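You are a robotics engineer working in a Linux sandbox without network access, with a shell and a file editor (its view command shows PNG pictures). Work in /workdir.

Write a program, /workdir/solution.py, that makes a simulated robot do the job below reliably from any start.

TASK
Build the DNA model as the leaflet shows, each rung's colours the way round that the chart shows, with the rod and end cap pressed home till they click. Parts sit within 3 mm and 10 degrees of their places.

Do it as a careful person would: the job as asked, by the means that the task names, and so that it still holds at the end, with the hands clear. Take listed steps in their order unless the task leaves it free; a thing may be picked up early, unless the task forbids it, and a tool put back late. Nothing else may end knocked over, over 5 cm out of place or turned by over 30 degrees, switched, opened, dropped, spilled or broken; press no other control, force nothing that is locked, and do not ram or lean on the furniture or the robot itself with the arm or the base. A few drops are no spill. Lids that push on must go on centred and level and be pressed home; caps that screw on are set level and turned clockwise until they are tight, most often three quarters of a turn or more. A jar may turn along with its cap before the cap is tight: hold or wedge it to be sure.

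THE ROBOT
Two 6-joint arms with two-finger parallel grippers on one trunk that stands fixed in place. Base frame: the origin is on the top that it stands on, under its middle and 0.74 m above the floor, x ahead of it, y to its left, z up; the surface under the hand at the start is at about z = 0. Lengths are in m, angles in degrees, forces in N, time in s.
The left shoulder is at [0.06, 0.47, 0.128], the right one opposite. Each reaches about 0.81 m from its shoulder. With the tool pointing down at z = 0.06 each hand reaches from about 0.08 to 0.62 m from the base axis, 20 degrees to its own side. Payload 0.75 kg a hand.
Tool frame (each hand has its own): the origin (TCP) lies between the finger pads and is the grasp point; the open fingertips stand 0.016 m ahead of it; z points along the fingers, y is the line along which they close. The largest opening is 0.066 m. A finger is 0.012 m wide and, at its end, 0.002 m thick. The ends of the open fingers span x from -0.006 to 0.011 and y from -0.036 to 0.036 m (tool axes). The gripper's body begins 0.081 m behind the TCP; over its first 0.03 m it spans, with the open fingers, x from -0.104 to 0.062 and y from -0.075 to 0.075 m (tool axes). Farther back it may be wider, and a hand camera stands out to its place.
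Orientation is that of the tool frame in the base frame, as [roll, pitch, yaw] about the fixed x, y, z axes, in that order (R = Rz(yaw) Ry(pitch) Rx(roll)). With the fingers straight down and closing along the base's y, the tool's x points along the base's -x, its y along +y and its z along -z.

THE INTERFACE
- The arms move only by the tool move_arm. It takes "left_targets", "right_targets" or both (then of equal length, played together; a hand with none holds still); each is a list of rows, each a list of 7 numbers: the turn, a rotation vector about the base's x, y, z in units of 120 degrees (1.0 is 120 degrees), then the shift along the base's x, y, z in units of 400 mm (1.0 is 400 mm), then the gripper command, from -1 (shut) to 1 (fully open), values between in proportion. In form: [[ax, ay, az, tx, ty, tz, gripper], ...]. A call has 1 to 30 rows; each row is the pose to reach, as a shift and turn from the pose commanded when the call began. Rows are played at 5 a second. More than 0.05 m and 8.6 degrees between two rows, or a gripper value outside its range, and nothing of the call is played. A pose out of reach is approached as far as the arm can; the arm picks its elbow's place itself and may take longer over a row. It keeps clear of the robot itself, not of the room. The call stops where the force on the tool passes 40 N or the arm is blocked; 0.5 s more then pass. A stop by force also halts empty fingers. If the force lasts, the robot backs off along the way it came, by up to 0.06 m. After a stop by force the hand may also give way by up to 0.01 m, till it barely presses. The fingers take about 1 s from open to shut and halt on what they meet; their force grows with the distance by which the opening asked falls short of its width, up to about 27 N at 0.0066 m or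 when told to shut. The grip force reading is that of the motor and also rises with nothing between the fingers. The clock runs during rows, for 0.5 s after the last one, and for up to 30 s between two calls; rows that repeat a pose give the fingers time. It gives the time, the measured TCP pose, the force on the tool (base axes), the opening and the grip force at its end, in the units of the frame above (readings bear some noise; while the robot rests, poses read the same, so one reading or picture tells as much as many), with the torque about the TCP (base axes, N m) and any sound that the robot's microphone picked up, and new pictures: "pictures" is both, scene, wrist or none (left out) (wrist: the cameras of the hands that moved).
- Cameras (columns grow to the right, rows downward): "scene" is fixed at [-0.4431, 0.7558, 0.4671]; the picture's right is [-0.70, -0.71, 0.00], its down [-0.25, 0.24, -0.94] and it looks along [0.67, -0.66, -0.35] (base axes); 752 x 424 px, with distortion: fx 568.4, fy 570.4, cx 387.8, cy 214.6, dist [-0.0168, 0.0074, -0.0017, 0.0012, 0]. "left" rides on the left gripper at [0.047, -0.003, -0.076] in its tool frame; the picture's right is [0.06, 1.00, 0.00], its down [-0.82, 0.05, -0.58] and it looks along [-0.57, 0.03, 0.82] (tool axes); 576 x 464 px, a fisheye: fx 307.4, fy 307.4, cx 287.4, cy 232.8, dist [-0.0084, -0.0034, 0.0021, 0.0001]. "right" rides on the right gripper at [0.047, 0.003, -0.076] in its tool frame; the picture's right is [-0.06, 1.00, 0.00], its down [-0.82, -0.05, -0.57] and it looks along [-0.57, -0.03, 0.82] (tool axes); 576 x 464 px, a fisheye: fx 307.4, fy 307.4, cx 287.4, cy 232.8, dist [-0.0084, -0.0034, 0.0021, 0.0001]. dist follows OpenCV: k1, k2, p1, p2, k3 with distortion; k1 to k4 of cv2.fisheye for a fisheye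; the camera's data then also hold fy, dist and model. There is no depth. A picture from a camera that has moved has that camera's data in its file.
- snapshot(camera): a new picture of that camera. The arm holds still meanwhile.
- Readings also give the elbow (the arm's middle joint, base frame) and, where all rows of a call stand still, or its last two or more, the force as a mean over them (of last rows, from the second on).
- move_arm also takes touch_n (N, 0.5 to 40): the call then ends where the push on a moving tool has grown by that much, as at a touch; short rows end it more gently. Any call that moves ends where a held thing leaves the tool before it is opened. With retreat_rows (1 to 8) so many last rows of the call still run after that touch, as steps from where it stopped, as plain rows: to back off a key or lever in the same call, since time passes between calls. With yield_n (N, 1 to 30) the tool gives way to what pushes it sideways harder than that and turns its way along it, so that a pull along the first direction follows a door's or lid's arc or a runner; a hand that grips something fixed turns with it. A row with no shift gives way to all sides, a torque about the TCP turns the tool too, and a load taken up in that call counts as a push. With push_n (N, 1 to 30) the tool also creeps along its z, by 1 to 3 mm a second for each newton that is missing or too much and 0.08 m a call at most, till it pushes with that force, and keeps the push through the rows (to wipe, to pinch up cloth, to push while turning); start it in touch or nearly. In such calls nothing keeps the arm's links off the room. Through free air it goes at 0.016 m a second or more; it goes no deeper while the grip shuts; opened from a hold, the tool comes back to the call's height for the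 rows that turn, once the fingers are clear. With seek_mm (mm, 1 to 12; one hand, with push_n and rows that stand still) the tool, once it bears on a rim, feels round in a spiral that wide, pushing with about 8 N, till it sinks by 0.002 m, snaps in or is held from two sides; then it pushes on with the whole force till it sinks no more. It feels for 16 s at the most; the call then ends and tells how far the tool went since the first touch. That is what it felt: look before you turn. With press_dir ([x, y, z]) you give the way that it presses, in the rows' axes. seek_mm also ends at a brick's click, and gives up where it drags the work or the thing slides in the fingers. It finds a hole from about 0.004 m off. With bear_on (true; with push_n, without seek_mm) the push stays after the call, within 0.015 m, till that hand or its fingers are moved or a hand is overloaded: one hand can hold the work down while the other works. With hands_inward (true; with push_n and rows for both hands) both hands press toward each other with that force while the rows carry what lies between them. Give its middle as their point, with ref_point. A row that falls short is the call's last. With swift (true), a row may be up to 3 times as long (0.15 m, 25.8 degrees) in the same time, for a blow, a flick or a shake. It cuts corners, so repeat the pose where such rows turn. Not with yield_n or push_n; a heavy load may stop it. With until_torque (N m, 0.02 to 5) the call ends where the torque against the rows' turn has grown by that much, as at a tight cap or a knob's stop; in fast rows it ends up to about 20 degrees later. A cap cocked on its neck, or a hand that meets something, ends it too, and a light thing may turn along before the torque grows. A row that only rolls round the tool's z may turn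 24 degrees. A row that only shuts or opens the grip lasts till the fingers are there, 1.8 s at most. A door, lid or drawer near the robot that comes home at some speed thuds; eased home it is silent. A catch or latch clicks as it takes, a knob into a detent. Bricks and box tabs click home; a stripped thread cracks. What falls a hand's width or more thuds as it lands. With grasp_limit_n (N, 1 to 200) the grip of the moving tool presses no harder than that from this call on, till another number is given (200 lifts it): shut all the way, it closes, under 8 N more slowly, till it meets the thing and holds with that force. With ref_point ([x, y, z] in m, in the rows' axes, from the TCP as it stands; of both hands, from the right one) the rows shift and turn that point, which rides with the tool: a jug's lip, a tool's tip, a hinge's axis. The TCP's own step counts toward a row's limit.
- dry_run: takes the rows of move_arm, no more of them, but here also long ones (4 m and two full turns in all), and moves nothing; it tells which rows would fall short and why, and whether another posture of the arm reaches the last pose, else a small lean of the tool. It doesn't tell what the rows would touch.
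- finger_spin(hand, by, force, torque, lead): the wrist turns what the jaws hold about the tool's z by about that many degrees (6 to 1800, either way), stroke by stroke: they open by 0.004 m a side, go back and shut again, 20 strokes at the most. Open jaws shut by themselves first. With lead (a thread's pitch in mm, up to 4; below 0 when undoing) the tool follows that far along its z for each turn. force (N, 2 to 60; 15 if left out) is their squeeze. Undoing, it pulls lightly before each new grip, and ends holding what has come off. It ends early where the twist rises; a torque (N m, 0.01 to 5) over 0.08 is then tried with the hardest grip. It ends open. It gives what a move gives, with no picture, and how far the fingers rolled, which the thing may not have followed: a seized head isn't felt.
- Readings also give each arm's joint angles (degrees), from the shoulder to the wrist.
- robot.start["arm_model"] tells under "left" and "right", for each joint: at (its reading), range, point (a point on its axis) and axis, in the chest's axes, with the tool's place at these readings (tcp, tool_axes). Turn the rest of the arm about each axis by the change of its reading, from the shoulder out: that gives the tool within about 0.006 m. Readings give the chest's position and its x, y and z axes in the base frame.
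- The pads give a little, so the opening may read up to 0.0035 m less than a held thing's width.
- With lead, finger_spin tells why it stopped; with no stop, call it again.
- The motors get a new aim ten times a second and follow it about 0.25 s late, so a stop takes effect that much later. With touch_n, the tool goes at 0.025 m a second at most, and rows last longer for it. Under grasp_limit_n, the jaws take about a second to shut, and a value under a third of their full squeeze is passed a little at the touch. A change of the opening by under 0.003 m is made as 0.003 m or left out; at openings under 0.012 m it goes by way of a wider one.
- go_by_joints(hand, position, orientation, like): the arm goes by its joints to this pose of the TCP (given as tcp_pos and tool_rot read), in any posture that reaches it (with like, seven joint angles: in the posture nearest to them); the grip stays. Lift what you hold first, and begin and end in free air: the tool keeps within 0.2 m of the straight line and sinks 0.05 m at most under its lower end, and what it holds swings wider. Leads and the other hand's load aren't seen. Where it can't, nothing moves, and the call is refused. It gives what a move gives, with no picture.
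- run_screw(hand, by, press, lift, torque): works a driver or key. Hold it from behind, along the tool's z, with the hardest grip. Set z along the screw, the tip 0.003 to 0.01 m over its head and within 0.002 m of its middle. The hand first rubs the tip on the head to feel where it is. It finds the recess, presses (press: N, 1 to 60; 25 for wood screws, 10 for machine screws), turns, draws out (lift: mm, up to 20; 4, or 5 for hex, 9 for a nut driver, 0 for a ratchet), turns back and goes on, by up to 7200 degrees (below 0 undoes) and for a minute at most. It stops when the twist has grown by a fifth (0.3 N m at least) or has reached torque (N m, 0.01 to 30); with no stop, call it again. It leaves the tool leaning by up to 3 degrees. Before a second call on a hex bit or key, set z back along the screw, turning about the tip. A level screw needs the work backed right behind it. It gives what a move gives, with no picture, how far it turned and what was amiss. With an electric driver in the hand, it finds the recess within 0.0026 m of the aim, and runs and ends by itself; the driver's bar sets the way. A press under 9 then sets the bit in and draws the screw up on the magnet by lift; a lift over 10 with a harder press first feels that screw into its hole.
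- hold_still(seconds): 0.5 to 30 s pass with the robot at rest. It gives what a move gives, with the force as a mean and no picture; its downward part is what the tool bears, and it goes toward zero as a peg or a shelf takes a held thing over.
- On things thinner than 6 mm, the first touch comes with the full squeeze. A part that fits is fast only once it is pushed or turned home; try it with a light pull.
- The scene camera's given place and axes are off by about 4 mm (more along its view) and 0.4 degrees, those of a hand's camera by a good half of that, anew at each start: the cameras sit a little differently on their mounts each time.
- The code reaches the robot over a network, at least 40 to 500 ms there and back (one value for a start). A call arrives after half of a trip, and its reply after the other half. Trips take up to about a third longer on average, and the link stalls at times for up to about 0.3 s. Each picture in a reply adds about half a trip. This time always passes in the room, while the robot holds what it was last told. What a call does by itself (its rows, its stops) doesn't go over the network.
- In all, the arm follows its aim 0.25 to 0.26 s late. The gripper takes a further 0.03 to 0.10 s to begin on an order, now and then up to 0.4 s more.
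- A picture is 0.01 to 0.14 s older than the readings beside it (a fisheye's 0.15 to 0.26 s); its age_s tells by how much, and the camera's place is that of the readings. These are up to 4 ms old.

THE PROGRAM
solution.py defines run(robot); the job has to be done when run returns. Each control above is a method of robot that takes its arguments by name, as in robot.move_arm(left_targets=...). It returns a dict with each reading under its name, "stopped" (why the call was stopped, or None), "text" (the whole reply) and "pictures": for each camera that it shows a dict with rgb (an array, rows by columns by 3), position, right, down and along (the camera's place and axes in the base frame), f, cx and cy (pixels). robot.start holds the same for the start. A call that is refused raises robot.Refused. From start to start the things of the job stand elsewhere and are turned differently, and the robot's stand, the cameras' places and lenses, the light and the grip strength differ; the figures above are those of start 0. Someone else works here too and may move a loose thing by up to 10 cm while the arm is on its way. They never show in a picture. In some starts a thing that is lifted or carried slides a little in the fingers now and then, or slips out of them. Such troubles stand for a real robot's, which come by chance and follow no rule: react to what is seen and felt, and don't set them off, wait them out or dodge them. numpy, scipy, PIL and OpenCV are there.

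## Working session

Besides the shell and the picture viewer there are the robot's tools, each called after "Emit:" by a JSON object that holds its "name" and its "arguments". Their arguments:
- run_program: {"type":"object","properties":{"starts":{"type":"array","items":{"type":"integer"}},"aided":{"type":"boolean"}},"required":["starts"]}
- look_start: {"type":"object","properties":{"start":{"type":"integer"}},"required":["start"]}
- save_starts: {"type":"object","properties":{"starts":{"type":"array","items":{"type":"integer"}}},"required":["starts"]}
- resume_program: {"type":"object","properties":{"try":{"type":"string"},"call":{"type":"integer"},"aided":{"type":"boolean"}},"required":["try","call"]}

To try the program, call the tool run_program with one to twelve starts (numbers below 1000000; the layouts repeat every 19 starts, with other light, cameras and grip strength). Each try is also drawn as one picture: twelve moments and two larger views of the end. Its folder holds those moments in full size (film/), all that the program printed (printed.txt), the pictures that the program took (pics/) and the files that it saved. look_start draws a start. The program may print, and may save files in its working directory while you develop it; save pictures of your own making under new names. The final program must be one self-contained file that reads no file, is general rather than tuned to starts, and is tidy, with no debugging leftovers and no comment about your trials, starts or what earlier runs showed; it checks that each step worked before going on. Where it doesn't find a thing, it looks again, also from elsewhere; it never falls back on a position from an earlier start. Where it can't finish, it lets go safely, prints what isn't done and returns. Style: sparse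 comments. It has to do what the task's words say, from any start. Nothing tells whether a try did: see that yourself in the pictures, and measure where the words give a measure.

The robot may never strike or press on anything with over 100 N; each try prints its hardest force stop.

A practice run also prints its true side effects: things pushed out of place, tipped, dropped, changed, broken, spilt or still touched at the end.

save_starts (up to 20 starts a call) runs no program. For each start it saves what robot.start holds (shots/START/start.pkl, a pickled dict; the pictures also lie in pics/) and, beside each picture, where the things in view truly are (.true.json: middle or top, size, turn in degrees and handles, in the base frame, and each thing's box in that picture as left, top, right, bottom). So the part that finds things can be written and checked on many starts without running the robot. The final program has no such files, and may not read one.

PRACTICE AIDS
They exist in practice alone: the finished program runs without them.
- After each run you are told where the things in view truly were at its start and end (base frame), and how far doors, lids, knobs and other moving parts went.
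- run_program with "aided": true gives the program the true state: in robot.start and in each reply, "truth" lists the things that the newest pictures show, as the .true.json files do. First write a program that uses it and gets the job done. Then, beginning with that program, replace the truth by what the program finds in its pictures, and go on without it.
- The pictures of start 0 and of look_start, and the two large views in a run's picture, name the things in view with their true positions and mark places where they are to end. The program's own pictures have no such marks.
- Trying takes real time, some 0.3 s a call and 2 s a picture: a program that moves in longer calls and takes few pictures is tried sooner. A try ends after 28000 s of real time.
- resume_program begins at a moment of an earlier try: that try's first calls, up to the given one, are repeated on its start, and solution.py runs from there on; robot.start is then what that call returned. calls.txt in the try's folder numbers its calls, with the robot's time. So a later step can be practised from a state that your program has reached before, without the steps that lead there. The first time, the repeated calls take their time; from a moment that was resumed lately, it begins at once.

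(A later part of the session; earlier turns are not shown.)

Emit:
{"name": "run_program", "arguments": {"starts": [210,211,212,213,214,215,216,217,218,219,220,221], "aided": true}}

```text
start 210: the program ran to its end; ended at 998 s after 595 calls; force stops 0; side effects: none; picture: runs/053_start210/film.png
truly, at the start (base frame, m): model foot middle [0.267, -0.002, 0.017], turned -83.0 degrees; black spacer middle [0.403, 0.501, 0.01], turned -86.0 degrees; red and green rung middle [0.24, -0.223, 0.012], turned -169.0 degrees; red and green rung middle [0.138, 0.358, 0.012], turned 5.0 degrees; yellow and blue rung middle [0.281, 0.235, 0.012], turned -6.0 degrees; yellow and blue rung middle [0.424, 0.078, 0.012], turned -80.0 degrees; yellow and blue rung middle [0.383, -0.313, 0.012], turned 1.0 degrees; red and green rung middle [0.273, 0.13, 0.012], turned -4.0 degrees; yellow and blue rung middle [0.385, -0.06, 0.012], turned 89.0 degrees; red and green rung middle [0.297, 0.343, 0.012], turned 21.0 degrees; red and green rung middle [0.423, 0.234, 0.012], turned -18.0 degrees; yellow and blue rung middle [0.276, -0.141, 0.012], turned 171.0 degrees; yellow and blue rung middle [0.433, -0.191, 0.012], turned -10.0 degrees; red and green rung middle [0.177, -0.377, 0.012], turned 81.0 degrees; name plate middle [0.378, -0.4, 0.043], turned -1.0 degrees; centre rod middle [0.451, -0.401, 0.13], turned -91.0 degrees
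truly, at the end (base frame, m): model foot middle [0.267, -0.002, 0.017], turned -83.0 degrees; black spacer middle [0.267, -0.002, 0.04], turned -118.0 degrees; red and green rung middle [0.267, -0.002, 0.057], turned -82.0 degrees; red and green rung middle [0.267, -0.002, 0.233], turned -47.0 degrees; yellow and blue rung middle [0.268, -0.002, 0.089], turned -10.0 degrees; yellow and blue rung middle [0.267, -0.002, 0.121], turned -118.0 degrees; yellow and blue rung middle [0.267, -0.002, 0.217], turned -83.0 degrees; red and green rung middle [0.267, -0.002, 0.137], turned 97.0 degrees; yellow and blue rung middle [0.267, -0.002, 0.201], turned 62.0 degrees; red and green rung middle [0.268, -0.002, 0.073], turned 134.0 degrees; red and green rung middle [0.267, -0.002, 0.169], turned -11.0 degrees; yellow and blue rung middle [0.267, -0.002, 0.105], turned -154.0 degrees; yellow and blue rung middle [0.267, -0.002, 0.153], turned 133.0 degrees; red and green rung middle [0.267, -0.002, 0.185], turned 25.0 degrees; name plate middle [0.222, -0.008, 0.028], turned 97.0 degrees; end cap middle [0.267, -0.002, 0.254], turned -131.0 degrees
16 steps;

start 211: the program ran to its end; ended at 935 s after 495 calls; force stops 0; side effects: none; picture: runs/053_start211/film.png
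truly, at the start (base frame, m): model foot middle [0.239, -0.009, 0.017], turned -96.0 degrees; black spacer middle [0.41, 0.391, 0.01], turned 177.0 degrees; red and green rung middle [0.214, -0.255, 0.012], turned 176.0 degrees; red and green rung middle [0.411, 0.303, 0.012], turned -8.0 degrees; yellow and blue rung middle [0.219, 0.194, 0.012], turned 179.0 degrees; yellow and blue rung middle [0.44, 0.084, 0.012], turned 177.0 degrees; yellow and blue rung middle [0.395, -0.309, 0.012], turned 12.0 degrees; red and green rung middle [0.234, 0.119, 0.012], turned -10.0 degrees; yellow and blue rung middle [0.428, 0.015, 0.012], turned -2.0 degrees; red and green rung middle [0.138, 0.313, 0.012], turned -64.0 degrees; red and green rung middle [0.431, 0.228, 0.012], turned -7.0 degrees; yellow and blue rung middle [0.227, -0.155, 0.012], turned 151.0 degrees; yellow and blue rung middle [0.398, -0.199, 0.012], turned -1.0 degrees; red and green rung middle [0.212, -0.38, 0.012], turned 142.0 degrees; name plate middle [0.351, -0.408, 0.043], turned -11.0 degrees; centre rod middle [0.423, -0.421, 0.13], turned -101.0 degrees
truly, at the end (base frame, m): model foot middle [0.239, -0.009, 0.017], turned -96.0 degrees; black spacer middle [0.239, -0.009, 0.04], turned 48.0 degrees; red and green rung middle [0.239, -0.009, 0.185], turned 13.0 degrees; red and green rung middle [0.239, -0.009, 0.233], turned -60.0 degrees; yellow and blue rung middle [0.239, -0.009, 0.121], turned -131.0 degrees; yellow and blue rung middle [0.239, -0.009, 0.105], turned -168.0 degrees; yellow and blue rung middle [0.239, -0.009, 0.201], turned 48.0 degrees; red and green rung middle [0.239, -0.009, 0.057], turned -96.0 degrees; yellow and blue rung middle [0.239, -0.009, 0.217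], turned -96.0 degrees; red and green rung middle [0.239, -0.009, 0.137], turned 85.0 degrees; red and green rung middle [0.239, -0.009, 0.169], turned -24.0 degrees; yellow and blue rung middle [0.239, -0.009, 0.089], turned -23.0 degrees; yellow and blue rung middle [0.239, -0.009, 0.153], turned 120.0 degrees; red and green rung middle [0.239, -0.009, 0.073], turned 121.0 degrees; name plate middle [0.193, -0.004, 0.028], turned 85.0 degrees; end cap middle [0.239, -0.009, 0.254], turned -32.0 degrees
16 steps;

start 212: the program ran to its end; ended at 1110 s after 605 calls; force stops 0; side effects: none; picture: runs/053_start212/film.png
truly, at the start (base frame, m): model foot middle [0.234, -0.009, 0.017], turned -19.0 degrees; black spacer middle [0.12, 0.298, 0.01], turned -66.0 degrees; red and green rung middle [0.144, -0.169, 0.012], turned -41.0 degrees; red and green rung middle [0.38, 0.407, 0.012], turned 121.0 degrees; yellow and blue rung middle [0.283, 0.137, 0.012], turned 8.0 degrees; yellow and blue rung middle [0.437, 0.091, 0.012], turned 170.0 degrees; yellow and blue rung middle [0.443, -0.264, 0.012], turned 10.0 degrees; red and green rung middle [0.418, 0.207, 0.012], turned 77.0 degrees; yellow and blue rung middle [0.397, -0.044, 0.012], turned -127.0 degrees; red and green rung middle [0.217, 0.438, 0.012], turned -161.0 degrees; red and green rung middle [0.142, 0.174, 0.012], turned -119.0 degrees; yellow and blue rung middle [0.395, -0.149, 0.012], turned 0.0 degrees; yellow and blue rung middle [0.442, -0.529, 0.012], turned 9.0 degrees; red and green rung middle [0.256, -0.416, 0.012], turned 95.0 degrees; name plate middle [0.406, -0.406, 0.043], turned 5.0 degrees; centre rod middle [0.479, -0.4, 0.13], turned -85.0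 degrees
truly, at the end (base frame, m): model foot middle [0.234, -0.009, 0.017], turned -19.0 degrees; black spacer middle [0.234, -0.009, 0.04], turned 126.0 degrees; red and green rung middle [0.234, -0.009, 0.057], turned -17.0 degrees; red and green rung middle [0.234, -0.009, 0.137], turned 160.0 degrees; yellow and blue rung middle [0.234, -0.009, 0.105], turned -91.0 degrees; yellow and blue rung middle [0.234, -0.01, 0.201], turned 124.0 degrees; yellow and blue rung middle [0.234, -0.009, 0.089], turned 53.0 degrees; red and green rung middle [0.234, -0.01, 0.169], turned 51.0 degrees; yellow and blue rung middle [0.234, -0.01, 0.121], turned -56.0 degrees; red and green rung middle [0.234, -0.01, 0.233], turned 17.0 degrees; red and green rung middle [0.234, -0.01, 0.185], turned 88.0 degrees; yellow and blue rung middle [0.234, -0.009, 0.153], turned -165.0 degrees; yellow and blue rung middle [0.234, -0.009, 0.217], turned -20.0 degrees; red and green rung middle [0.234, -0.009, 0.073], turned -162.0 degrees; name plate middle [0.218, -0.052, 0.028], turned -19.0 degrees; end cap middle [0.234, -0.009, 0.254], turned 75.0 degrees
16 steps;

start 213: the program ran to its end; ended at 1043 s after 618 calls; force stops 0; side effects: none; picture: runs/053_start213/film.png
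truly, at the start (base frame, m): model foot middle [0.421, 0.037, 0.017], turned -100.0 degrees; black spacer middle [0.203, 0.395, 0.01], turned -20.0 degrees; red and green rung middle [0.288, -0.196, 0.012], turned -85.0 degrees; red and green rung middle [0.388, 0.305, 0.012], turned -4.0 degrees; yellow and blue rung middle [0.421, 0.495, 0.012], turned -170.0 degrees; yellow and blue rung middle [0.432, 0.169, 0.012], turned -173.0 degrees; yellow and blue rung middle [0.323, -0.468, 0.012], turned 38.0 degrees; red and green rung middle [0.395, 0.39, 0.012], turned -159.0 degrees; yellow and blue rung middle [0.436, -0.116, 0.012], turned 179.0 degrees; red and green rung middle [0.147, 0.286, 0.012], turned 111.0 degrees; red and green rung middle [0.424, 0.24, 0.012], turned 0.0 degrees; yellow and blue rung middle [0.221, 0.016, 0.012], turned -118.0 degrees; yellow and blue rung middle [0.464, -0.206, 0.012], turned -4.0 degrees; red and green rung middle [0.2, -0.327, 0.012], turned -77.0 degrees; name plate middle [0.387, -0.342, 0.043], turned 34.0 degrees; centre rod middle [0.447, -0.301, 0.13], turned -56.0 degrees
truly, at the end (base frame, m): model foot middle [0.421, 0.037, 0.017], turned -100.0 degrees; black spacer middle [0.421, 0.037, 0.04], turned -137.0 degrees; red and green rung middle [0.421, 0.037, 0.057], turned -101.0 degrees; red and green rung middle [0.421, 0.037, 0.233], turned -63.0 degrees; yellow and blue rung middle [0.421, 0.037, 0.201], turned 45.0 degrees; yellow and blue rung middle [0.422, 0.037, 0.105], turned -172.0 degrees; yellow and blue rung middle [0.421, 0.037, 0.217], turned -98.0 degrees; red and green rung middle [0.421, 0.037, 0.073], turned 116.0 degrees; yellow and blue rung middle [0.421, 0.037, 0.121],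 turned -136.0 degrees; red and green rung middle [0.421, 0.037, 0.185], turned 8.0 degrees; red and green rung middle [0.422, 0.037, 0.169], turned -28.0 degrees; yellow and blue rung middle [0.422, 0.037, 0.089], turned -28.0 degrees; yellow and blue rung middle [0.422, 0.037, 0.153], turned 116.0 degrees; red and green rung middle [0.421, 0.037, 0.137], turned 80.0 degrees; name plate middle [0.376, 0.045, 0.028], turned 80.0 degrees; end cap middle [0.421, 0.037, 0.254], turned -92.0 degrees
16 steps; ['166:red:stopped in row 6 (left hand): the held thing left the tool; the comman']

start 214: the program ran to its end; ended at 996 s after 612 calls; force stops 0; side effects: none; picture: runs/053_start214/film.png
truly, at the start (base frame, m): model foot middle [0.139, 0.046, 0.017], turned -90.0 degrees; black spacer middle [0.251, 0.345, 0.01], turned -87.0 degrees; red and green rung middle [0.232, -0.214, 0.012], turned -14.0 degrees; red and green rung middle [0.406, 0.276, 0.012], turned -126.0 degrees; yellow and blue rung middle [0.251, 0.273, 0.012], turned 3.0 degrees; yellow and blue rung middle [0.404, 0.172, 0.012], turned 174.0 degrees; yellow and blue rung middle [0.376, -0.272, 0.012], turned -3.0 degrees; red and green rung middle [0.251, 0.187, 0.012], turned -25.0 degrees; yellow and blue rung middle [0.383, -0.119, 0.012], turned -13.0 degrees; red and green rung middle [0.408, 0.403, 0.012], turned 179.0 degrees; red and green rung middle [0.364, 0.031, 0.012], turned -111.0 degrees; yellow and blue rung middle [0.162, -0.103, 0.012], turned 149.0 degrees; yellow and blue rung middle [0.389, -0.195, 0.012], turned -1.0 degrees; red and green rung middle [0.201, -0.377, 0.012], turned -103.0 degrees; name plate middle [0.336, -0.356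, 0.043], turned -6.0 degrees; centre rod middle [0.408, -0.363, 0.13], turned -96.0 degrees
truly, at the end (base frame, m): model foot middle [0.139, 0.046, 0.017], turned -90.0 degrees; black spacer middle [0.139, 0.046, 0.04], turned -126.0 degrees; red and green rung middle [0.139, 0.046, 0.233], turned -54.0 degrees; red and green rung middle [0.139, 0.046, 0.185], turned 19.0 degrees; yellow and blue rung middle [0.139, 0.046, 0.105], turned -162.0 degrees; yellow and blue rung middle [0.139, 0.046, 0.217], turned -89.0 degrees; yellow and blue rung middle [0.139, 0.046, 0.201], turned 55.0 degrees; red and green rung middle [0.139, 0.046, 0.057], turned -90.0 degrees; yellow and blue rung middle [0.139, 0.046, 0.089], turned -17.0 degrees; red and green rung middle [0.139, 0.047, 0.073], turned 127.0 degrees; red and green rung middle [0.139, 0.046, 0.169], turned -18.0 degrees; yellow and blue rung middle [0.139, 0.046, 0.121], turned -125.0 degrees; yellow and blue rung middle [0.139, 0.046, 0.153], turned 125.0 degrees; red and green rung middle [0.139, 0.046, 0.137], turned 90.0 degrees; name plate middle [0.093, 0.046, 0.028], turned -90.0 degrees; end cap middle [0.139, 0.046, 0.254], turned -114.0 degrees
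16 steps; ['185:red:stopped in row 22 (right hand): the held thing left the tool; the comm']

start 215: the program ran to its end; ended at 938 s after 560 calls; force stops 0; side effects: none; picture: runs/053_start215/film.png
truly, at the start (base frame, m): model foot middle [0.244, -0.025, 0.017], turned -81.0 degrees; black spacer middle [0.406, 0.411, 0.01], turned -71.0 degrees; red and green rung middle [0.269, -0.253, 0.012], turned -178.0 degrees; red and green rung middle [0.222, 0.24, 0.012], turned 30.0 degrees; yellow and blue rung middle [0.138, 0.347, 0.012], turned 170.0 degrees; yellow and blue rung middle [0.42, -0.033, 0.012], turned -144.0 degrees; yellow and blue rung middle [0.265, -0.546, 0.012], turned 178.0 degrees; red and green rung middle [0.219, 0.138, 0.012], turned 7.0 degrees; yellow and blue rung middle [0.402, -0.146, 0.012], turned 158.0 degrees; red and green rung middle [0.422, 0.091, 0.012], turned 169.0 degrees; red and green rung middle [0.381, 0.254, 0.012], turned -114.0 degrees; yellow and blue rung middle [0.237, -0.163, 0.012], turned 167.0 degrees; yellow and blue rung middle [0.435, -0.276, 0.012], turned -32.0 degrees; red and green rung middle [0.171, -0.352, 0.012], turned 132.0 degrees; name plate middle [0.355, -0.381, 0.043], turned 1.0 degrees; centre rod middle [0.428, -0.38, 0.13], turned -89.0 degrees
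truly, at the end (base frame, m): model foot middle [0.244, -0.025, 0.017], turned -81.0 degrees; black spacer middle [0.244, -0.025, 0.04], turned 63.0 degrees; red and green rung middle [0.244, -0.025, 0.185], turned 27.0 degrees; red and green rung middle [0.243, -0.025, 0.137], turned 100.0 degrees; yellow and blue rung middle [0.243, -0.025, 0.217], turned -80.0 degrees; yellow and blue rung middle [0.244, -0.025, 0.121], turned -116.0 degrees; yellow and blue rung middle [0.244, -0.025, 0.089], turned -8.0 degrees; red and green rung middle [0.244, -0.025, 0.073], turned 136.0 degrees; yellow and blue rung middle [0.244, -0.025, 0.153], turned 135.0 degrees; red and green rung middle [0.244, -0.025, 0.169], turned -9.0 degrees; red and green rung middle [0.244, -0.025, 0.057], turned -80.0 degrees; yellow and blue rung middle [0.244, -0.025, 0.105], turned -152.0 degrees; yellow and blue rung middle [0.244, -0.025, 0.201], turned 63.0 degrees; red and green rung middle [0.243, -0.025, 0.233], turned -45.0 degrees; name plate middle [0.198, -0.032, 0.028], turned 100.0 degrees; end cap middle [0.244, -0.025, 0.254], turned -43.0 degrees
16 steps;

start 216: the program ran to its end; ended at 1062 s after 533 calls; force stops 0; side effects: none; picture: runs/053_start216/film.png
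truly, at the start (base frame, m): model foot middle [0.249, -0.059, 0.017], turned -87.0 degrees; black spacer middle [0.169, 0.081, 0.01], turned 42.0 degrees; red and green rung middle [0.213, -0.412, 0.012], turned 80.0 degrees; red and green rung middle [0.421, 0.259, 0.012], turned -4.0 degrees; yellow and blue rung middle [0.153, 0.17, 0.012], turned 6.0 degrees; yellow and blue rung middle [0.457, 0.088, 0.012], turned 135.0 degrees; yellow and blue rung middle [0.348, -0.357, 0.012], turned 0.0 degrees; red and green rung middle [0.312, 0.079, 0.012], turned 7.0 degrees; yellow and blue rung middle [0.423, -0.196, 0.012], turned -177.0 degrees; red and green rung middle [0.305, 0.466, 0.012], turned 9.0 degrees; red and green rung middle [0.185, 0.287, 0.012], turned -175.0 degrees; yellow and blue rung middle [0.288, -0.232, 0.012], turned -122.0 degrees; yellow and blue rung middle [0.429, -0.059, 0.012], turned 48.0 degrees; red and green rung middle [0.441, -0.288, 0.012], turned -1.0 degrees; name plate middle [0.369, -0.441, 0.043], turned 0.0 degrees; centre rod middle [0.442, -0.44, 0.13], turned -90.0 degrees
truly, at the end (base frame, m): model foot middle [0.249, -0.059, 0.017], turned -87.0 degrees; black spacer middle [0.249, -0.06, 0.04], turned 56.0 degrees; red and green rung middle [0.249, -0.06, 0.233], turned -51.0 degrees; red and green rung middle [0.249, -0.059, 0.169], turned -16.0 degrees; yellow and blue rung middle [0.249, -0.059, 0.089], turned -15.0 degrees; yellow and blue rung middle [0.249, -0.059, 0.217], turned -87.0 degrees; yellow and blue rung middle [0.25, -0.059, 0.105], turned -159.0 degrees; red and green rung middle [0.249, -0.06, 0.185], turned 20.0 degrees; yellow and blue rung middle [0.249, -0.059, 0.201], turned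 56.0 degrees; red and green rung middle [0.25, -0.06, 0.073], turned 129.0 degrees; red and green rung middle [0.25, -0.06, 0.057], turned -87.0 degrees; yellow and blue rung middle [0.25, -0.059, 0.121], turned -123.0 degrees; yellow and blue rung middle [0.249, -0.059, 0.153], turned 129.0 degrees; red and green rung middle [0.249, -0.059, 0.137], turned 93.0 degrees; name plate middle [0.204, -0.062, 0.028], turned 92.0 degrees; end cap middle [0.249, -0.059, 0.254], turned -122.0 degrees
16 steps;

start 217: the program ran to its end; ended at 1406 s after 793 calls; force stops 0; side effects: none; picture: runs/053_start217/film.png
truly, at the start (base frame, m): model foot middle [0.333, -0.13, 0.017], turned -92.0 degrees; black spacer middle [0.338, 0.345, 0.01], turned 111.0 degrees; red and green rung middle [0.108, -0.185, 0.012], turned 97.0 degrees; red and green rung middle [0.428, 0.333, 0.012], turned -75.0 degrees; yellow and blue rung middle [0.22, 0.196, 0.012], turned 0.0 degrees; yellow and blue rung middle [0.406, 0.058, 0.012], turned -150.0 degrees; yellow and blue rung middle [0.404, -0.499, 0.012], turned 127.0 degrees; red and green rung middle [0.269, 0.098, 0.012], turned -9.0 degrees; yellow and blue rung middle [0.474, -0.135, 0.012], turned -107.0 degrees; red and green rung middle [0.117, 0.285, 0.012], turned 17.0 degrees; red and green rung middle [0.358, 0.205, 0.012], turned 20.0 degrees; yellow and blue rung middle [0.178, -0.051, 0.012], turned -90.0 degrees; yellow and blue rung middle [0.454, -0.254, 0.012], turned -2.0 degrees; red and green rung middle [0.245, -0.343, 0.012], turned -108.0 degrees; name plate middle [0.389, -0.387, 0.043], turned 1.0 degrees; centre rod middle [0.462, -0.386, 0.13], turned -89.0 degrees
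truly, at the end (base frame, m): model foot middle [0.333, -0.13, 0.017], turned -92.0 degrees; black spacer middle [0.333, -0.13, 0.04], turned 52.0 degrees; red and green rung middle [0.333, -0.13, 0.057], turned -92.0 degrees; red and green rung middle [0.333, -0.13, 0.185], turned 17.0 degrees; yellow and blue rung middle [0.333, -0.13, 0.217], turned -92.0 degrees; yellow and blue rung middle [0.333, -0.13, 0.089], turned -21.0 degrees; yellow and blue rung middle [0.333, -0.13, 0.105], turned -165.0 degrees; red and green rung middle [0.333, -0.13, 0.233], turned -56.0 degrees; yellow and blue rung middle [0.333, -0.13, 0.153], turned 124.0 degrees; red and green rung middle [0.333, -0.13, 0.169], turned -20.0 degrees; red and green rung middle [0.333, -0.13, 0.137], turned 88.0 degrees; yellow and blue rung middle [0.333, -0.13, 0.121], turned -128.0 degrees; yellow and blue rung middle [0.333, -0.13, 0.201], turned 53.0 degrees; red and green rung middle [0.333, -0.13, 0.073], turned 123.0 degrees; name plate middle [0.287, -0.128, 0.028], turned 88.0 degrees; centre rod middle [0.333, -0.13, 0.134], turned -43.0 degrees
16 steps;

start 218: the program ran to its end; ended at 1011 s after 557 calls; force stops 0; side effects: none; picture: runs/053_start218/film.png
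truly, at the start (base frame, m): model foot middle [0.281, -0.059, 0.017], turned -178.0 degrees; black spacer middle [0.13, 0.304, 0.01], turned 64.0 degrees; red and green rung middle [0.313, -0.246, 0.012], turned 0.0 degrees; red and green rung middle [0.349, 0.297, 0.012], turned 72.0 degrees; yellow and blue rung middle [0.195, 0.19, 0.012], turned 6.0 degrees; yellow and blue rung middle [0.426, 0.106, 0.012], turned 20.0 degrees; yellow and blue rung middle [0.452, -0.423, 0.012], turned -13.0 degrees; red and green rung middle [0.198, 0.09, 0.012], turned 17.0 degrees; yellow and blue rung middle [0.447, -0.204, 0.012], turned -180.0 degrees; red and green rung middle [0.32, 0.436, 0.012], turned -148.0 degrees; red and green rung middle [0.393, 0.191, 0.012], turned 0.0 degrees; yellow and blue rung middle [0.274, -0.177, 0.012], turned 177.0 degrees; yellow and blue rung middle [0.446, -0.126, 0.012], turned 7.0 degrees; red and green rung middle [0.169, -0.29, 0.012], turned -22.0 degrees; name plate middle [0.258, -0.413, 0.043], turned 2.0 degrees; centre rod middle [0.331, -0.411, 0.13], turned -88.0 degrees
truly, at the end (base frame, m): model foot middle [0.282, -0.06, 0.017], turned -178.0 degrees; black spacer middle [0.282, -0.059, 0.04], turned 146.0 degrees; red and green rung middle [0.282, -0.059, 0.073], turned 40.0 degrees; red and green rung middle [0.282, -0.059, 0.137], turned 3.0 degrees; yellow and blue rung middle [0.282, -0.059, 0.089], turned -105.0 degrees; yellow and blue rung middle [0.282, -0.06, 0.201], turned -34.0 degrees; yellow and blue rung middle [0.282, -0.059, 0.153], turned 38.0 degrees; red and green rung middle [0.282, -0.06, 0.233], turned -142.0 degrees; yellow and blue rung middle [0.282, -0.059, 0.121], turned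 147.0 degrees; red and green rung middle [0.282, -0.06, 0.185], turned -69.0 degrees; red and green rung middle [0.282, -0.059, 0.169], turned -105.0 degrees; yellow and blue rung middle [0.282, -0.06, 0.105], turned 111.0 degrees; yellow and blue rung middle [0.282, -0.059, 0.217], turned -178.0 degrees; red and green rung middle [0.282, -0.059, 0.057], turned -177.0 degrees; name plate middle [0.28, -0.014, 0.028], turned 2.0 degrees; centre rod middle [0.282, -0.06, 0.134], turned -26.0 degrees
16 steps;

start 219: the program ran to its end; ended at 1038 s after 584 calls; force stops 0; side effects: none; picture: runs/053_start219/film.png
truly, at the start (base frame, m): model foot middle [0.185, -0.089, 0.017], turned -15.0 degrees; black spacer middle [0.256, 0.046, 0.01], turned 90.0 degrees; red and green rung middle [0.214, -0.238, 0.012], turned 163.0 degrees; red and green rung middle [0.399, 0.39, 0.012], turned -63.0 degrees; yellow and blue rung middle [0.14, 0.28, 0.012], turned 176.0 degrees; yellow and blue rung middle [0.391, 0.115, 0.012], turned -168.0 degrees; yellow and blue rung middle [0.432, -0.321, 0.012], turned 0.0 degrees; red and green rung middle [0.136, 0.116, 0.012], turned 0.0 degrees; yellow and blue rung middle [0.39, -0.143, 0.012], turned 3.0 degrees; red and green rung middle [0.37, 0.287, 0.012], turned -2.0 degrees; red and green rung middle [0.344, 0.217, 0.012], turned -3.0 degrees; yellow and blue rung middle [0.357, -0.008, 0.012], turned 110.0 degrees; yellow and blue rung middle [0.351, -0.225, 0.012], turned -2.0 degrees; red and green rung middle [0.283, -0.323, 0.012], turned 6.0 degrees; name plate middle [0.35, -0.414, 0.043], turned -13.0 degrees; centre rod middle [0.421, -0.431, 0.13], turned -103.0 degrees
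truly, at the end (base frame, m): model foot middle [0.185, -0.089, 0.017], turned -15.0 degrees; black spacer middle [0.185, -0.089, 0.04], turned 128.0 degrees; red and green rung middle [0.185, -0.089, 0.057], turned -16.0 degrees; red and green rung middle [0.185, -0.089, 0.233], turned 22.0 degrees; yellow and blue rung middle [0.186, -0.089, 0.105], turned -86.0 degrees; yellow and blue rung middle [0.186, -0.089, 0.201], turned 128.0 degrees; yellow and blue rung middle [0.186, -0.089, 0.217], turned -16.0 degrees; red and green rung middle [0.185, -0.089, 0.073], turned -159.0 degrees; yellow and blue rung middle [0.185, -0.089, 0.153], turned -160.0 degrees; red and green rung middle [0.185, -0.089, 0.185], turned 92.0 degrees; red and green rung middle [0.185, -0.089, 0.169], turned 57.0 degrees; yellow and blue rung middle [0.185, -0.089, 0.121], turned -50.0 degrees; yellow and blue rung middle [0.185, -0.089, 0.089], turned 57.0 degrees; red and green rung middle [0.185, -0.089, 0.137], turned 165.0 degrees; name plate middle [0.173, -0.133, 0.028], turned -15.0 degrees; end cap middle [0.185, -0.089, 0.254], turned 102.0 degrees
16 steps;

start 220: the program ran to its end; ended at 1418 s after 840 calls; force stops 0; side effects: none; picture: runs/053_start220/film.png
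truly, at the start (base frame, m): model foot middle [0.44, -0.051, 0.017], turned -84.0 degrees; black spacer middle [0.255, 0.352, 0.01], turned -116.0 degrees; red and green rung middle [0.244, -0.268, 0.012], turned -163.0 degrees; red and green rung middle [0.143, 0.295, 0.012], turned 118.0 degrees; yellow and blue rung middle [0.222, -0.04, 0.012], turned 27.0 degrees; yellow and blue rung middle [0.448, 0.11, 0.012], turned -8.0 degrees; yellow and blue rung middle [0.431, -0.32, 0.012], turned 4.0 degrees; red and green rung middle [0.227, 0.086, 0.012], turned -105.0 degrees; yellow and blue rung middle [0.416, -0.182, 0.012], turned 179.0 degrees; red and green rung middle [0.434, 0.432, 0.012], turned -65.0 degrees; red and green rung middle [0.302, 0.237, 0.012], turned -22.0 degrees; yellow and blue rung middle [0.278, -0.174, 0.012], turned 13.0 degrees; yellow and blue rung middle [0.429, -0.247, 0.012], turned -1.0 degrees; red and green rung middle [0.274, -0.422, 0.012], turned -77.0 degrees; name plate middle [0.386, -0.43, 0.043], turned 15.0 degrees; centre rod middle [0.456, -0.411, 0.13], turned -75.0 degrees
truly, at the end (base frame, m): model foot middle [0.44, -0.051, 0.017], turned -84.0 degrees; black spacer middle [0.44, -0.051, 0.04], turned -120.0 degrees; red and green rung middle [0.44, -0.051, 0.073], turned 132.0 degrees; red and green rung middle [0.44, -0.051, 0.185], turned 23.0 degrees; yellow and blue rung middle [0.44, -0.051, 0.089], turned -12.0 degrees; yellow and blue rung middle [0.44, -0.051, 0.121], turned -121.0 degrees; yellow and blue rung middle [0.44, -0.051, 0.201], turned 60.0 degrees; red and green rung middle [0.44, -0.051, 0.057], turned -84.0 degrees; yellow and blue rung middle [0.44, -0.051, 0.105], turned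 -156.0 degrees; red and green rung middle [0.44, -0.051, 0.233], turned -48.0 degrees; red and green rung middle [0.44, -0.051, 0.169], turned -13.0 degrees; yellow and blue rung middle [0.44, -0.051, 0.217], turned -84.0 degrees; yellow and blue rung middle [0.44, -0.051, 0.153], turned 131.0 degrees; red and green rung middle [0.44, -0.051, 0.137], turned 95.0 degrees; name plate middle [0.395, -0.055, 0.028], turned 96.0 degrees; end cap middle [0.44, -0.051, 0.254], turned 26.0 degrees
16 steps; ['484:yellow:a pose is out of reach']

start 221: the program ran to its end; ended at 1051 s after 526 calls; force stops 0; side effects: none; picture: runs/053_start221/film.png
truly, at the start (base frame, m): model foot middle [0.228, -0.04, 0.017], turned 0.0 degrees; black spacer middle [0.248, 0.165, 0.01], turned -174.0 degrees; red and green rung middle [0.252, -0.252, 0.012], turned 176.0 degrees; red and green rung middle [0.468, 0.357, 0.012], turned -125.0 degrees; yellow and blue rung middle [0.158, 0.109, 0.012], turned 75.0 degrees; yellow and blue rung middle [0.318, 0.087, 0.012], turned -164.0 degrees; yellow and blue rung middle [0.387, -0.085, 0.012], turned -170.0 degrees; red and green rung middle [0.222, 0.366, 0.012], turned -161.0 degrees; yellow and blue rung middle [0.358, -0.168, 0.012], turned 169.0 degrees; red and green rung middle [0.229, 0.273, 0.012], turned 4.0 degrees; red and green rung middle [0.443, 0.225, 0.012], turned 9.0 degrees; yellow and blue rung middle [0.203, -0.156, 0.012], turned -3.0 degrees; yellow and blue rung middle [0.436, -0.306, 0.012], turned -38.0 degrees; red and green rung middle [0.126, -0.301, 0.012], turned -124.0 degrees; name plate middle [0.405, -0.419, 0.043], turned 1.0 degrees; centre rod middle [0.478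, -0.418, 0.13], turned -89.0 degrees
truly, at the end (base frame, m): model foot middle [0.228, -0.04, 0.017], turned 0.0 degrees; black spacer middle [0.229, -0.04, 0.04], turned 144.0 degrees; red and green rung middle [0.228, -0.04, 0.057], turned 0.0 degrees; red and green rung middle [0.229, -0.04, 0.137], turned -179.0 degrees; yellow and blue rung middle [0.228, -0.04, 0.089], turned 72.0 degrees; yellow and blue rung middle [0.228, -0.04, 0.105], turned -72.0 degrees; yellow and blue rung middle [0.228, -0.04, 0.217], turned 0.0 degrees; red and green rung middle [0.228, -0.04, 0.233], turned 37.0 degrees; yellow and blue rung middle [0.228, -0.04, 0.153], turned -143.0 degrees; red and green rung middle [0.228, -0.04, 0.073], turned -144.0 degrees; red and green rung middle [0.228, -0.04, 0.185], turned 108.0 degrees; yellow and blue rung middle [0.228, -0.04, 0.121], turned -36.0 degrees; yellow and blue rung middle [0.228, -0.04, 0.201], turned 144.0 degrees; red and green rung middle [0.228, -0.04, 0.169], turned 73.0 degrees; name plate middle [0.229, -0.085, 0.028], turned 0.0 degrees; end cap middle [0.228, -0.04, 0.254], turned 36.0 degrees
16 steps;
```

```bash
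cd /workdir; python3 dev/chk.py 053; grep -n -B12 -A25 "TROUBLE" runs/053_start220/log.txt | cut -c1-200
```

```text
053_start210 L1 worst 1 [] [('nam', 11, 180, 0, 45), ('bla', 30, 325, 0, 0), ('cen', 12, 60, 0, 0), ('end', 243, 312, 0, 0)] feet 1 stirs 3 regrips 2 moves 22 []
053_start211 L2 worst 1 [] [('nam', 11, 181, 0, 46), ('bla', 30, 144, 0, 0), ('cen', 12, 78, 0, 0)] feet 1 stirs 1 regrips 0 moves 17 []
053_start212 L3 worst 2 [] [('nam', 11, 0, 0, 46), ('bla', 30, 145, 0, 0), ('cen', 12, 17, 0, 0)] feet 1 stirs 1 regrips 3 moves 23 []
053_start213 L4 worst 2 [] [('nam', 11, 180, 0, 46), ('bla', 30, 323, 0, 0), ('cen', 12, 99, 0, 0)] feet 1 stirs 4 regrips 0 moves 23 ['TROUBLE red stopped in row 6 (left hand): the held thing left the tool', 'LOST red [0.187 0.21  0.041] 0.0']
053_start214 L5 worst 1 [] [('nam', 11, 0, 0, 46), ('cen', 12, 58, 0, 0), ('end', 243, 336, 0, 0)] feet ['[0.139, 0.046] -90', '[0.139, 0.047] -90'] stirs 0 regrips 0 moves 23 ['TROUBLE red stopped in row 22 (right hand): the held thing left the to', 'LOST red [0.252 0.05  0.396] 0.0']
053_start215 L6 worst 1 [] [('nam', 11, 181, 0, 47), ('bla', 30, 144, 0, 0), ('cen', 12, 61, 0, 0)] feet 1 stirs 0 regrips 0 moves 22 []
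053_start216 L7 worst 1 [] [('nam', 11, 179, 0, 45), ('bla', 30, 143, 0, 1), ('cen', 12, 74, 0, 0)] feet 1 stirs 1 regrips 0 moves 21 []
053_start217 L8 worst 1 [] [('nam', 11, 180, 0, 46), ('cen', 12, 49, 0, 0), ('end', 243, 14, 0, 0)] feet 1 stirs 8 regrips 1 moves 32 []
053_start218 L9 worst 2 [] [('nam', 11, 180, 0, 46), ('bla', 30, 324, 0, 1), ('cen', 12, 152, 0, 0)] feet ['[0.281, -0.059] -178', '[0.282, -0.059] -178', '[0.282, -0.06] -178'] stirs 0 regrips 0 moves 22 []
053_start219 L10 worst 1 [] [('nam', 11, 0, 0, 46), ('bla', 30, 143, 0, 0), ('cen', 12, 344, 0, 0)] feet 1 stirs 0 regrips 1 moves 21 []
053_start220 L11 worst 1 [] [('nam', 11, 180, 0, 45), ('bla', 30, 324, 0, 0), ('cen', 12, 75, 0, 0)] feet 1 stirs 0 regrips 0 moves 32 ['TROUBLE yellow a pose is out of reach']
053_start221 L12 worst 1 [] [('nam', 11, 0, 0, 45), ('bla', 30, 144, 0, 1), ('cen', 12, 347, 0, 0)] feet 1 stirs 0 regrips 0 moves 20 []
532-left hand out of reach, approached as far as the arm can: row 1 (row 1: the arm is stretched; short by 0.008 m and 1.0 degrees)
533-right_tcp_pos: [0.2983, -0.4121, 0.3224]
534-right_tool_rot: [176.6, 0.1, -178.2]
535-right_wrist_force: [0.5, 0.6, 0.8]
536-right_moment: [-0.01, 0.01, 0.0]
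537-right_grip_width: 0.0502
538-right_gripper_force: 0.1
539-right_joint angles: [10.9, -19.4, 0.0, 91.7, 3.5, 107.0, 10.1]
540-right_elbow: [0.0169, -0.4781, 0.431]
541-left joints allow a turn about the tool's z of: [330.0, -10.0]
542-chest position: [0.0, 0.0, 0.1281]
543-chest axes: [[1.0, 0.0, 0.0], [0.0, 1.0, 0.0], [0.0, 0.0, 1.0]]
544:  TROUBLE yellow a pose is out of reach
545-TRUE foot [0.44, -0.051] -84 | nam:z11,a180,t0,d45 bla:z30,a324,t0,d0 red:z46,a0,t0,d0 red:z62,a216,t0,d0 yel:z78,a72,t0,d0 yel:z94,a288,t0,d0 yel:z110,a324,t0,d0 cen:z12,a74,t0,d0 red:z126,a180,t
546-   no way with margin 0.015 0 4
547-locate foot 0.48
548-  ways [[1.93, 0.55], [3.72, 0.78]]
549-   moved yellow [ 0.235 -0.25   0.   ] True
550-  SEARCH [('cap', 0.41, 0.2), ('red', 0.15, 0.29), ('red', 0.31, 0.23), ('red', 0.44, 0.43), ('yellow', 0.24, -0.25), ('yellow', 0.3, 0.43), ('yellow', 0.43, -0.33)]
551-  plan yellow ends 7 merit -7
552-  move yellow left (169, 48, (0, 0, 12.5)) [0.302 0.43  0.309] [0.244 0.096 0.   ] False
553-   glide left 17 [ 0.9 -0.4  1.8] 0.38 [ 2.2 -0.5  1.5] [-0.19  0.47  0.26 -0.13 -0.04  0.1 ]
554-   glide left 6 [-0.1 -0.6  0.4] 0.28 [ 0.  -1.1  1.6] [ 0.2   0.56  0.24 -0.13  0.05  0.2 ]
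555-   glide left 6 [ 0.  -0.3  0.7] 0.41 [ 0.5 -0.3  1.6] [-0.16  0.52  0.16  0.13 -0.1  -0.2 ]
556-   glide left 60 [-0.7  0.6 -1.2] 0.16 [ 2.7 -3.1 -0.8] [-0.27 -0.45  0.33  0.13  0.1  -0.2 ]
557-   511 fit yellow share 0.00 0 [0. 0. 0. 0. 0. 0.]
558-   moved yellow [ 0.434 -0.327 -0.   ] False
559-   513 fit yellow share 0.00 0 [0. 0. 0. 0. 0. 0.]
560-   515 fit yellow share 0.00 0 [0. 0. 0. 0. 0. 0.]
561-   moved yellow [ 0.246  0.088 -0.   ] False
562-   517 fit yellow share 0.00 0 [0. 0. 0. 0. 0. 0.]
563-   settle yellow 0 2 [ 0.2348 -0.2504  0.0082] 0.68 0 [  0  63 116 123]
564-      joint [ 0.2348 -0.2507  0.0093] 1
565-  plan yellow ends 7 merit -7
566-  move yellow left (184, 60, (0, 0, 12.5)) [ 0.246  0.088 -0.   ] [0.244 0.096 0.   ] False
567-   moved yellow [ 0.244  0.097 -0.   ] False
568-   521 fit yellow share 0.67 114 [-0. -0. -0. -0.  0. -0.]
569-   MARKS yellow [np.float64(1.0), np.float64(0.8125)]
```

```bash
cd /workdir; sed -n 485,533p runs/053_start220/log.txt | cut -c1-220; echo ....; sed -n 569,640p runs/053_start220/log.txt | grep -v glide | cut -c1-200
```

```text
   glide left 31 [  9.  -10.4  14.8] 0.83 [ 0.1  0.7 -1.2] [-0.23 -0.87  0.33  0.02 -0.08 -0.04]
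   glide left 0 [ 0.1 -0.1 -0.9] 0.14 [-1.6  0.6 -1.4] [-0.21 -0.87  0.33 -0.06 -0.1   0.06]
   top [-1.   0.5] 0.46 0.33 49
   455 fit yellow share 0.80 72 [-0.2 -0.1 -0.6 -1.8 -0.1  0.2]
   HOLD yellow True [ 1.1 -0.1  0.8 -8.  -1.7  4.2]
   glide left 47 [ 2.7 -3.   4.6] 0.72 [ 1.  -2.3  1.9] [ 0.27  0.9  -0.33 -0.13  0.1  -0.2 ]
   glide left 5 [ 4.4 -4.   2.9] 0.56 [-3.2  3.  -1.2] [ 0.23  0.9  -0.33  0.03  0.1  -0.2 ]
   glide left 9 [-2.   1.7 13.3] 0.94 [ 2.5 -4.3  1.3] [ 0.18  0.91 -0.33  0.13  0.1  -0.2 ]
   glide left 9 [  4.8  -5.1 -29.2] 2.43 [-3.   1.9 -0.8] [ 0.12 -0.9   0.33 -0.07 -0.1   0.2 ]
   glide left 31 [ 6.2 -7.9 20. ] 0.81 [ 1.6 -2.  -1.4] [ 0.13 -0.87 -0.32  0.06  0.1  -0.13]
   top [-0.75  0.75] 0.38 0.31 49
   462 fit foot share 0.90 43 [-0.5 -0.4  0.   0.  -0.   0. ]
   462 fit yellow share 0.77 72 [ 0.  -0.2 -0.1 -0.9 -0.3  0. ]
   HOLD yellow True [ 1.2 -0.1  0.7 -8.6 -1.1  3.7]
   glide left 50 [ 3.9 -2.6  5.6] 0.43 [-4.   4.3 -3.1] [ 0.27  0.9  -0.33 -0.12  0.1  -0.2 ]
   glide left 6 [ 2.6 -3.9  3.7] 0.39 [-2.7  3.8 -1.3] [ 0.19  0.9  -0.33  0.04  0.1  -0.2 ]
   glide left 7 [-2.3  1.   6.4] 0.36 [ 2.5 -2.7  0. ] [ 0.09  0.72 -0.33  0.13  0.1  -0.2 ]
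   glide left 3 [ 0.9 -0.9 -8.4] 0.71 [ 3.9 -5.2  1.7] [-0.27 -0.9   0.33 -0.1  -0.1   0.2 ]
   glide left 31 [  8.6 -10.3  11.7] 0.21 [ 0.9 -1.  -2.2] [-0.27  0.41 -0.33  0.13  0.1  -0.2 ]
   top [ 0. -3.] 0.56 0.31 47
   469 fit yellow share 0.67 78 [-0.   0.  -0.2 -0.2 -0.2  0.1]
   HOLD yellow True [ 1.2 -0.2  0.5 -8.8 -0.9  3.8]
   glide left 55 [  5.1  -3.9 -14.2] 2.32 [0.9 0.4 1.6] [-0.21  0.9  -0.33  0.12  0.1  -0.2 ]
   glide left 17 [ 0.7 -1.4 14.6] 1.49 [ 0.4 -1.7  0.6] [ 0.27  0.9  -0.33 -0.03  0.1  -0.15]
   glide left 6 [  2.9  -3.4 -13.9] 1.08 [-2.3  2.1  0.1] [ 0.26 -0.56  0.33 -0.13 -0.1   0.16]
   glide left 31 [ 6.8 -9.7  7.6] 0.85 [ 3.7 -4.1  0.8] [ 0.15 -0.07 -0.33  0.13  0.1  -0.2 ]
   top [-0.25 -4.5 ] 0.56 0.32 47
   475 fit yellow share 0.67 79 [-0.  -0.  -0.  -0.  -0.2  0. ]
   HOLD yellow True [ 1.2 -0.2  0.5 -8.8 -0.7  3.8]
   glide left 53 [ 5.7 -3.6  2.8] 0.23 [-0.4  1.6  0.4] [-0.18  0.9  -0.33  0.1   0.1  -0.2 ]
   glide left 7 [ 1.3 -1.8 10.8] 0.56 [ 0.8 -3.4 -0.2] [ 0.25  0.55 -0.23 -0.09  0.1  -0.08]
   glide left 3 [ 3.3 -4.1 -8.9] 0.79 [ 4.2 -5.1  0.7] [ 0.18  0.38 -0.33  0.03  0.1  -0.13]
   glide left 31 [  9.9 -13.3  -4.5] 1.65 [ 1.4 -2.3 -1.1] [ 0.13  0.64 -0.33  0.09  0.1  -0.2 ]
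   top [-0.25 -5.  ] 0.55 0.29 43
   481 fit yellow share 0.68 79 [ 0.   0.  -0.1  0.  -0.1 -0. ]
   HOLD yellow True [ 1.3 -0.2  0.3 -8.7 -0.6  3.8]
   glide left 51 [2.5 0.1 5.1] 0.82 [ 2.6 -3.3 -0.2] [-0.17  0.9  -0.33  0.07  0.1  -0.2 ]
   glide left 4 [ 1.9 -3.8  7.6] 0.74 [ 5.8 -6.3  1.6] [ 0.23  0.9  -0.33 -0.04  0.1  -0.2 ]
time: 797.0
left_tcp_pos: [0.4413, -0.0436, 0.2804]
left_tool_rot: [178.5, -39.4, -69.2]
left_wrist_force: [4.2, -5.1, 1.7]
left_moment: [0.08, 0.03, 0.02]
left_grip_width: 0.0258
left_gripper_force: 25.8
left_joint angles: [49.1, 44.2, 0.0, 19.4, 14.3, 79.5, 161.4]
left_elbow: [0.2249, 0.2802, 0.302]
left hand out of reach, approached as far as the arm can: row 1 (row 1: the arm is stretched; short by 0.008 m and 1.0 degrees)
right_tcp_pos: [0.2983, -0.4121, 0.3224]
....
   MARKS yellow [np.float64(1.0), np.float64(0.8125)]
   opening 0.027 [ 2.3  0.9  0.7 -0.3 -0.1 -0.3]
  plan yellow ends 7 merit -7
  move yellow left (184, 48, (0, 0, 12.5)) [0.244 0.097 0.   ] [0.244 0.096 0.   ] False
   536 fit yellow share 0.69 115 [-1.2  0.2 -0.1 -0.   0.  -0.3]
   MARKS yellow [np.float64(1.0), np.float64(0.875)]
   opening 0.027 [ 0.8  0.  -0.2  0.1  0.1 -0. ]
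  plan yellow ends 7 merit -2
  move yellow right (-24, 48, (0, 0, 12.5)) [0.245 0.096 0.   ] [ 0.444 -0.057  0.142] True
   554 fit yellow share 0.77 116 [-0.4 -1.2 -0.1 -0.   0.  -0. ]
   MARKS yellow [np.float64(1.0), np.float64(1.0)]
   opening 0.0255 [ 1.9  2.1 -0.2 -0.7  0.3  0.1]
   top [-1.   -0.75] 0.6 0.3 49
   563 fit yellow share 0.90 103 [ 1.8 -0.3 -0.3  0.2 -0.2 -3.8]
   HOLD yellow True [ 0.9  0.4 -1.6  2.4  0.3 -3. ]
   top [-0.75 -0.5 ] 0.61 0.32 47
   569 fit yellow share 0.92 105 [ 0.   0.  -0.1  0.1 -0.1  0. ]
   HOLD yellow True [ 1.   0.4 -1.6  2.2  0.2 -3. ]
   SINK yellow [-0.2  0.4  1.5]
   SINK yellow [-0.4  0.9  1.9]
   582 fit foot share 0.71 229 [-0.1 -0.9 -0.  -0.1 -0.   0.1]
   582 fit yellow share 0.82 0 [-0.2 -0.4 -0.2  0.2 -0.4 -1.3]
   THERE yellow 0.227 0.251
   CHECK yellow [-0.2 -0.4 -0.2  0.2 -0.4 -1.3] False
TRUE foot [0.44, -0.051] -84 | nam:z11,a180,t0,d45 bla:z30,a324,t0,d0 red:z46,a0,t0,d0 red:z62,a216,t0,d0 yel:z78,a72,t0,d0 yel:z94,a288,t0,d0 yel:z110,a324,t0,d0 cen:z12,a74,t0,d0 red:z126,a179,t0,d0
STEP 10 red after call 582 t 991
  plan red ends 15 merit 11
  move red left (184, 60, (0, 0, 12.5)) [0.307 0.232 0.   ] [0.276 0.192 0.   ] False
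   585 fit red share 0.75 125 [ 0.2  0.5 -0.1  0.   0.  -0. ]
   MARKS red [np.float64(0.9375), np.float64(0.9375)]
```

```bash
cd /workdir; grep -E "  move |plan |stir|CHECK|moved|new " runs/053_start217/log.txt | cut -c1-160
```

```text
  plan plate ends 15 merit 13
  move plate right (0, 112, (22, 0, 24)) [ 0.381 -0.393  0.026] [ 0.282 -0.134  0.011] True
   stir 1.5 [0.6 0.  6.4]
   stir 1.5 [0.4 1.  4.2]
   stir 2.5 [0.1 1.7 4.3]
   stir 3.5 [0.3 1.6 4.1]
   CHECK plate [-5.5  0.2  5.   1.3  8.  -0.8] False
  plan plate ends 15 merit 17
  move plate right (0, 112, (22, 0, 24)) [ 0.285 -0.13   0.041] [ 0.285 -0.133  0.011] True
   CHECK plate [-0.5 -0.6 -0.6 -0.6 -0.4 -0.3] False
  plan rod ends 15 merit 21
  move rod right (0, 44, (0, 0, 42)) [ 0.453 -0.393  0.008] [ 0.33  -0.136  0.012] True
   stir 1.5 [0.4 1.8 5.6]
   stir 2.5 [0.2 1.8 5.6]
   stir 3.5 [1.1 1.4 5.4]
   stir 1.5 [1.1 1.2 5.3]
   CHECK rod [-0.2 -0.2 -0.8  0.3 -0.6 -0. ] True
  plan spacer ends 15 merit 14
  move spacer left (96, 70, (0, 0, 12.5)) [0.341 0.339 0.   ] [0.18  0.128 0.   ] False
  plan spacer ends 15 merit 15
  move spacer left (96, 90, (0, 0, 12.5)) [ 0.34   0.339 -0.   ] [0.18  0.128 0.   ] False
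   moved red [ 0.119  0.283 -0.   ] False
  plan spacer ends 15 merit 20
  move spacer right (84, 48, (0, 0, 12.5)) [0.179 0.129 0.   ] [ 0.329 -0.135  0.029] True
   CHECK spacer [-0.1 -0.6 -0.4 -0.1  0.3 -0. ] False
  plan red ends 15 merit 14
  move red right (176, 48, (0, 0, 12.5)) [ 0.103 -0.188  0.   ] [ 0.329 -0.135  0.047] True
   CHECK red [-0.2  0.2 -0.9  0.4  0.8 -0. ] False
  plan red ends 15 merit 10
  move red right (11, 48, (0, 0, 12.5)) [0.268 0.093 0.   ] [ 0.328 -0.136  0.062] True
  plan red ends 15 merit 11
  move red right (4, 60, (0, 0, 12.5)) [ 0.237 -0.347  0.   ] [ 0.244 -0.288  0.   ] False
  plan red ends 15 merit 18
  move red right (11, 48, (0, 0, 12.5)) [ 0.245 -0.287  0.   ] [ 0.328 -0.136  0.062] True
   CHECK red [-0.4 -0.7 -0.5  0.3 -0.5  0. ] False
  plan yellow ends 15 merit 5
  move yellow right (163, 48, (0, 0, 12.5)) [0.404 0.051 0.   ] [ 0.328 -0.135  0.078] True
   CHECK yellow [ 0.1  0.1 -0.9  0.2  0.6  0.5] False
  plan yellow ends 15 merit 18
  move yellow right (191, 48, (0, 0, 12.5)) [ 0.394 -0.505  0.   ] [ 0.329 -0.135  0.094] True
   CHECK yellow [-0.2  0.2 -1.1 -1.   0.4 -2.5] False
  plan yellow ends 15 merit 5
  move yellow left (184, 90, (0, 0, 12.5)) [ 0.175 -0.054  0.   ] [0.18  0.096 0.   ] False
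  plan yellow ends 15 merit 10
  move yellow right (197, 48, (0, 0, 12.5)) [0.18  0.091 0.   ] [ 0.328 -0.135  0.109] True
   new red [0.181 0.145 0.   ] True
  plan yellow ends 15 merit 5
  move yellow right (197, 48, (0, 0, 12.5)) [ 0.339 -0.185  0.282] [ 0.116 -0.064  0.   ] False
   moved red [ 0.357  0.198 -0.   ] False
   moved red [0.187 0.147 0.   ] True
   moved yellow [ 0.109 -0.063 -0.   ] False
  plan yellow ends 15 merit 8
  move yellow right (191, 48, (0, 0, 12.5)) [ 0.109 -0.063 -0.   ] [ 0.328 -0.135  0.109] True
   CHECK yellow [-0.3 -0.1 -0.6 -0.9  0.   0.1] False
  plan red ends 15 merit 10
  move red left (4, 75, (0, 0, 12.5)) [ 0.357  0.198 -0.   ] [0.34 0.16 0.  ] False
  plan red ends 15 merit 16
  move red right (-4, 48, (0, 0, 12.5)) [0.34 0.16 0.  ] [ 0.328 -0.137  0.125] True
   CHECK red [-0.7  0.   0.9 -0.5  0.3 -0.1] False
  plan yellow ends 15 merit 9
  move yellow right (191, 60, (0, 0, 12.5)) [ 0.469 -0.142  0.   ] [ 0.308 -0.288  0.   ] False
  plan yellow ends 15 merit 14
  move yellow right (4, 48, (0, 0, 12.5)) [ 0.308 -0.288  0.   ] [ 0.328 -0.136  0.141] True
   CHECK yellow [-0.1 -0.1 -0.1 -0.  -0.5  0.2] False
  plan red ends 15 merit 7
  move red left (4, 48, (0, 0, 12.5)) [ 0.119  0.283 -0.   ] [0.052 0.16  0.   ] False
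  plan red ends 15 merit 12
  move red right (4, 48, (0, 0, 12.5)) [0.052 0.159 0.   ] [ 0.328 -0.136  0.157] True
   CHECK red [-0.1 -0.5  0.6  0.2  0.3 -0.5] False
  plan red ends 15 merit 11
  move red left (184, 60, (0, 0, 12.5)) [0.43  0.326 0.   ] [0.404 0.128 0.   ] False
  plan red ends 15 merit 17
  move red right (11, 48, (0, 0, 12.5)) [0.404 0.128 0.   ] [ 0.329 -0.135  0.173] True
   CHECK red [-0.3 -0.4  0.6 -0.1  0.1  1.3] False
  plan yellow ends 15 merit 7
  move yellow right (4, 75, (0, 0, 12.5)) [ 0.447 -0.261  0.   ] [ 0.372 -0.32   0.   ] False
  plan yellow ends 15 merit 6
  move yellow right (-11, 48, (0, 0, 12.5)) [ 0.372 -0.321  0.   ] [ 0.329 -0.136  0.188] True
   CHECK yellow [-0.  -0.6 -0.1 -0.4 -0.3  1.6] False
  plan yellow ends 15 merit 2
  move yellow left (-17, 60, (0, 0, 12.5)) [0.221 0.192 0.   ] [0.052 0.128 0.   ] False
  plan yellow ends 15 merit 19
  move yellow right (184, 48, (0, 0, 12.5)) [0.053 0.127 0.   ] [ 0.328 -0.135  0.205] True
   CHECK yellow [ 0.1  0.6 -0.2 -0.2  0.3  2.6] False
  plan red ends 15 merit 13
  move red left (184, 75, (0, 0, 12.5)) [0.184 0.146 0.   ] [0.18  0.128 0.   ] False
  plan red ends 15 merit 19
  move red right (184, 48, (0, 0, 12.5)) [0.179 0.129 0.   ] [ 0.328 -0.136  0.22 ] True
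   CHECK red [ 0.3  0.3  0.4 -0.1  0.  -0.2] False
  plan cap ends 15 merit 8
  move cap left (0, 90, (0, 0, 15)) [0.373 0.439 0.   ] [0.308 0.128 0.   ] False
  plan cap ends 15 merit 13
  move cap right (0, 65, (0, 0, 15)) [0.308 0.128 0.   ] [ 0.328 -0.136  0.242] True
   CHECK cap [-0.4 -0.7  0.3  0.5 -0.5 -0. ] True
```

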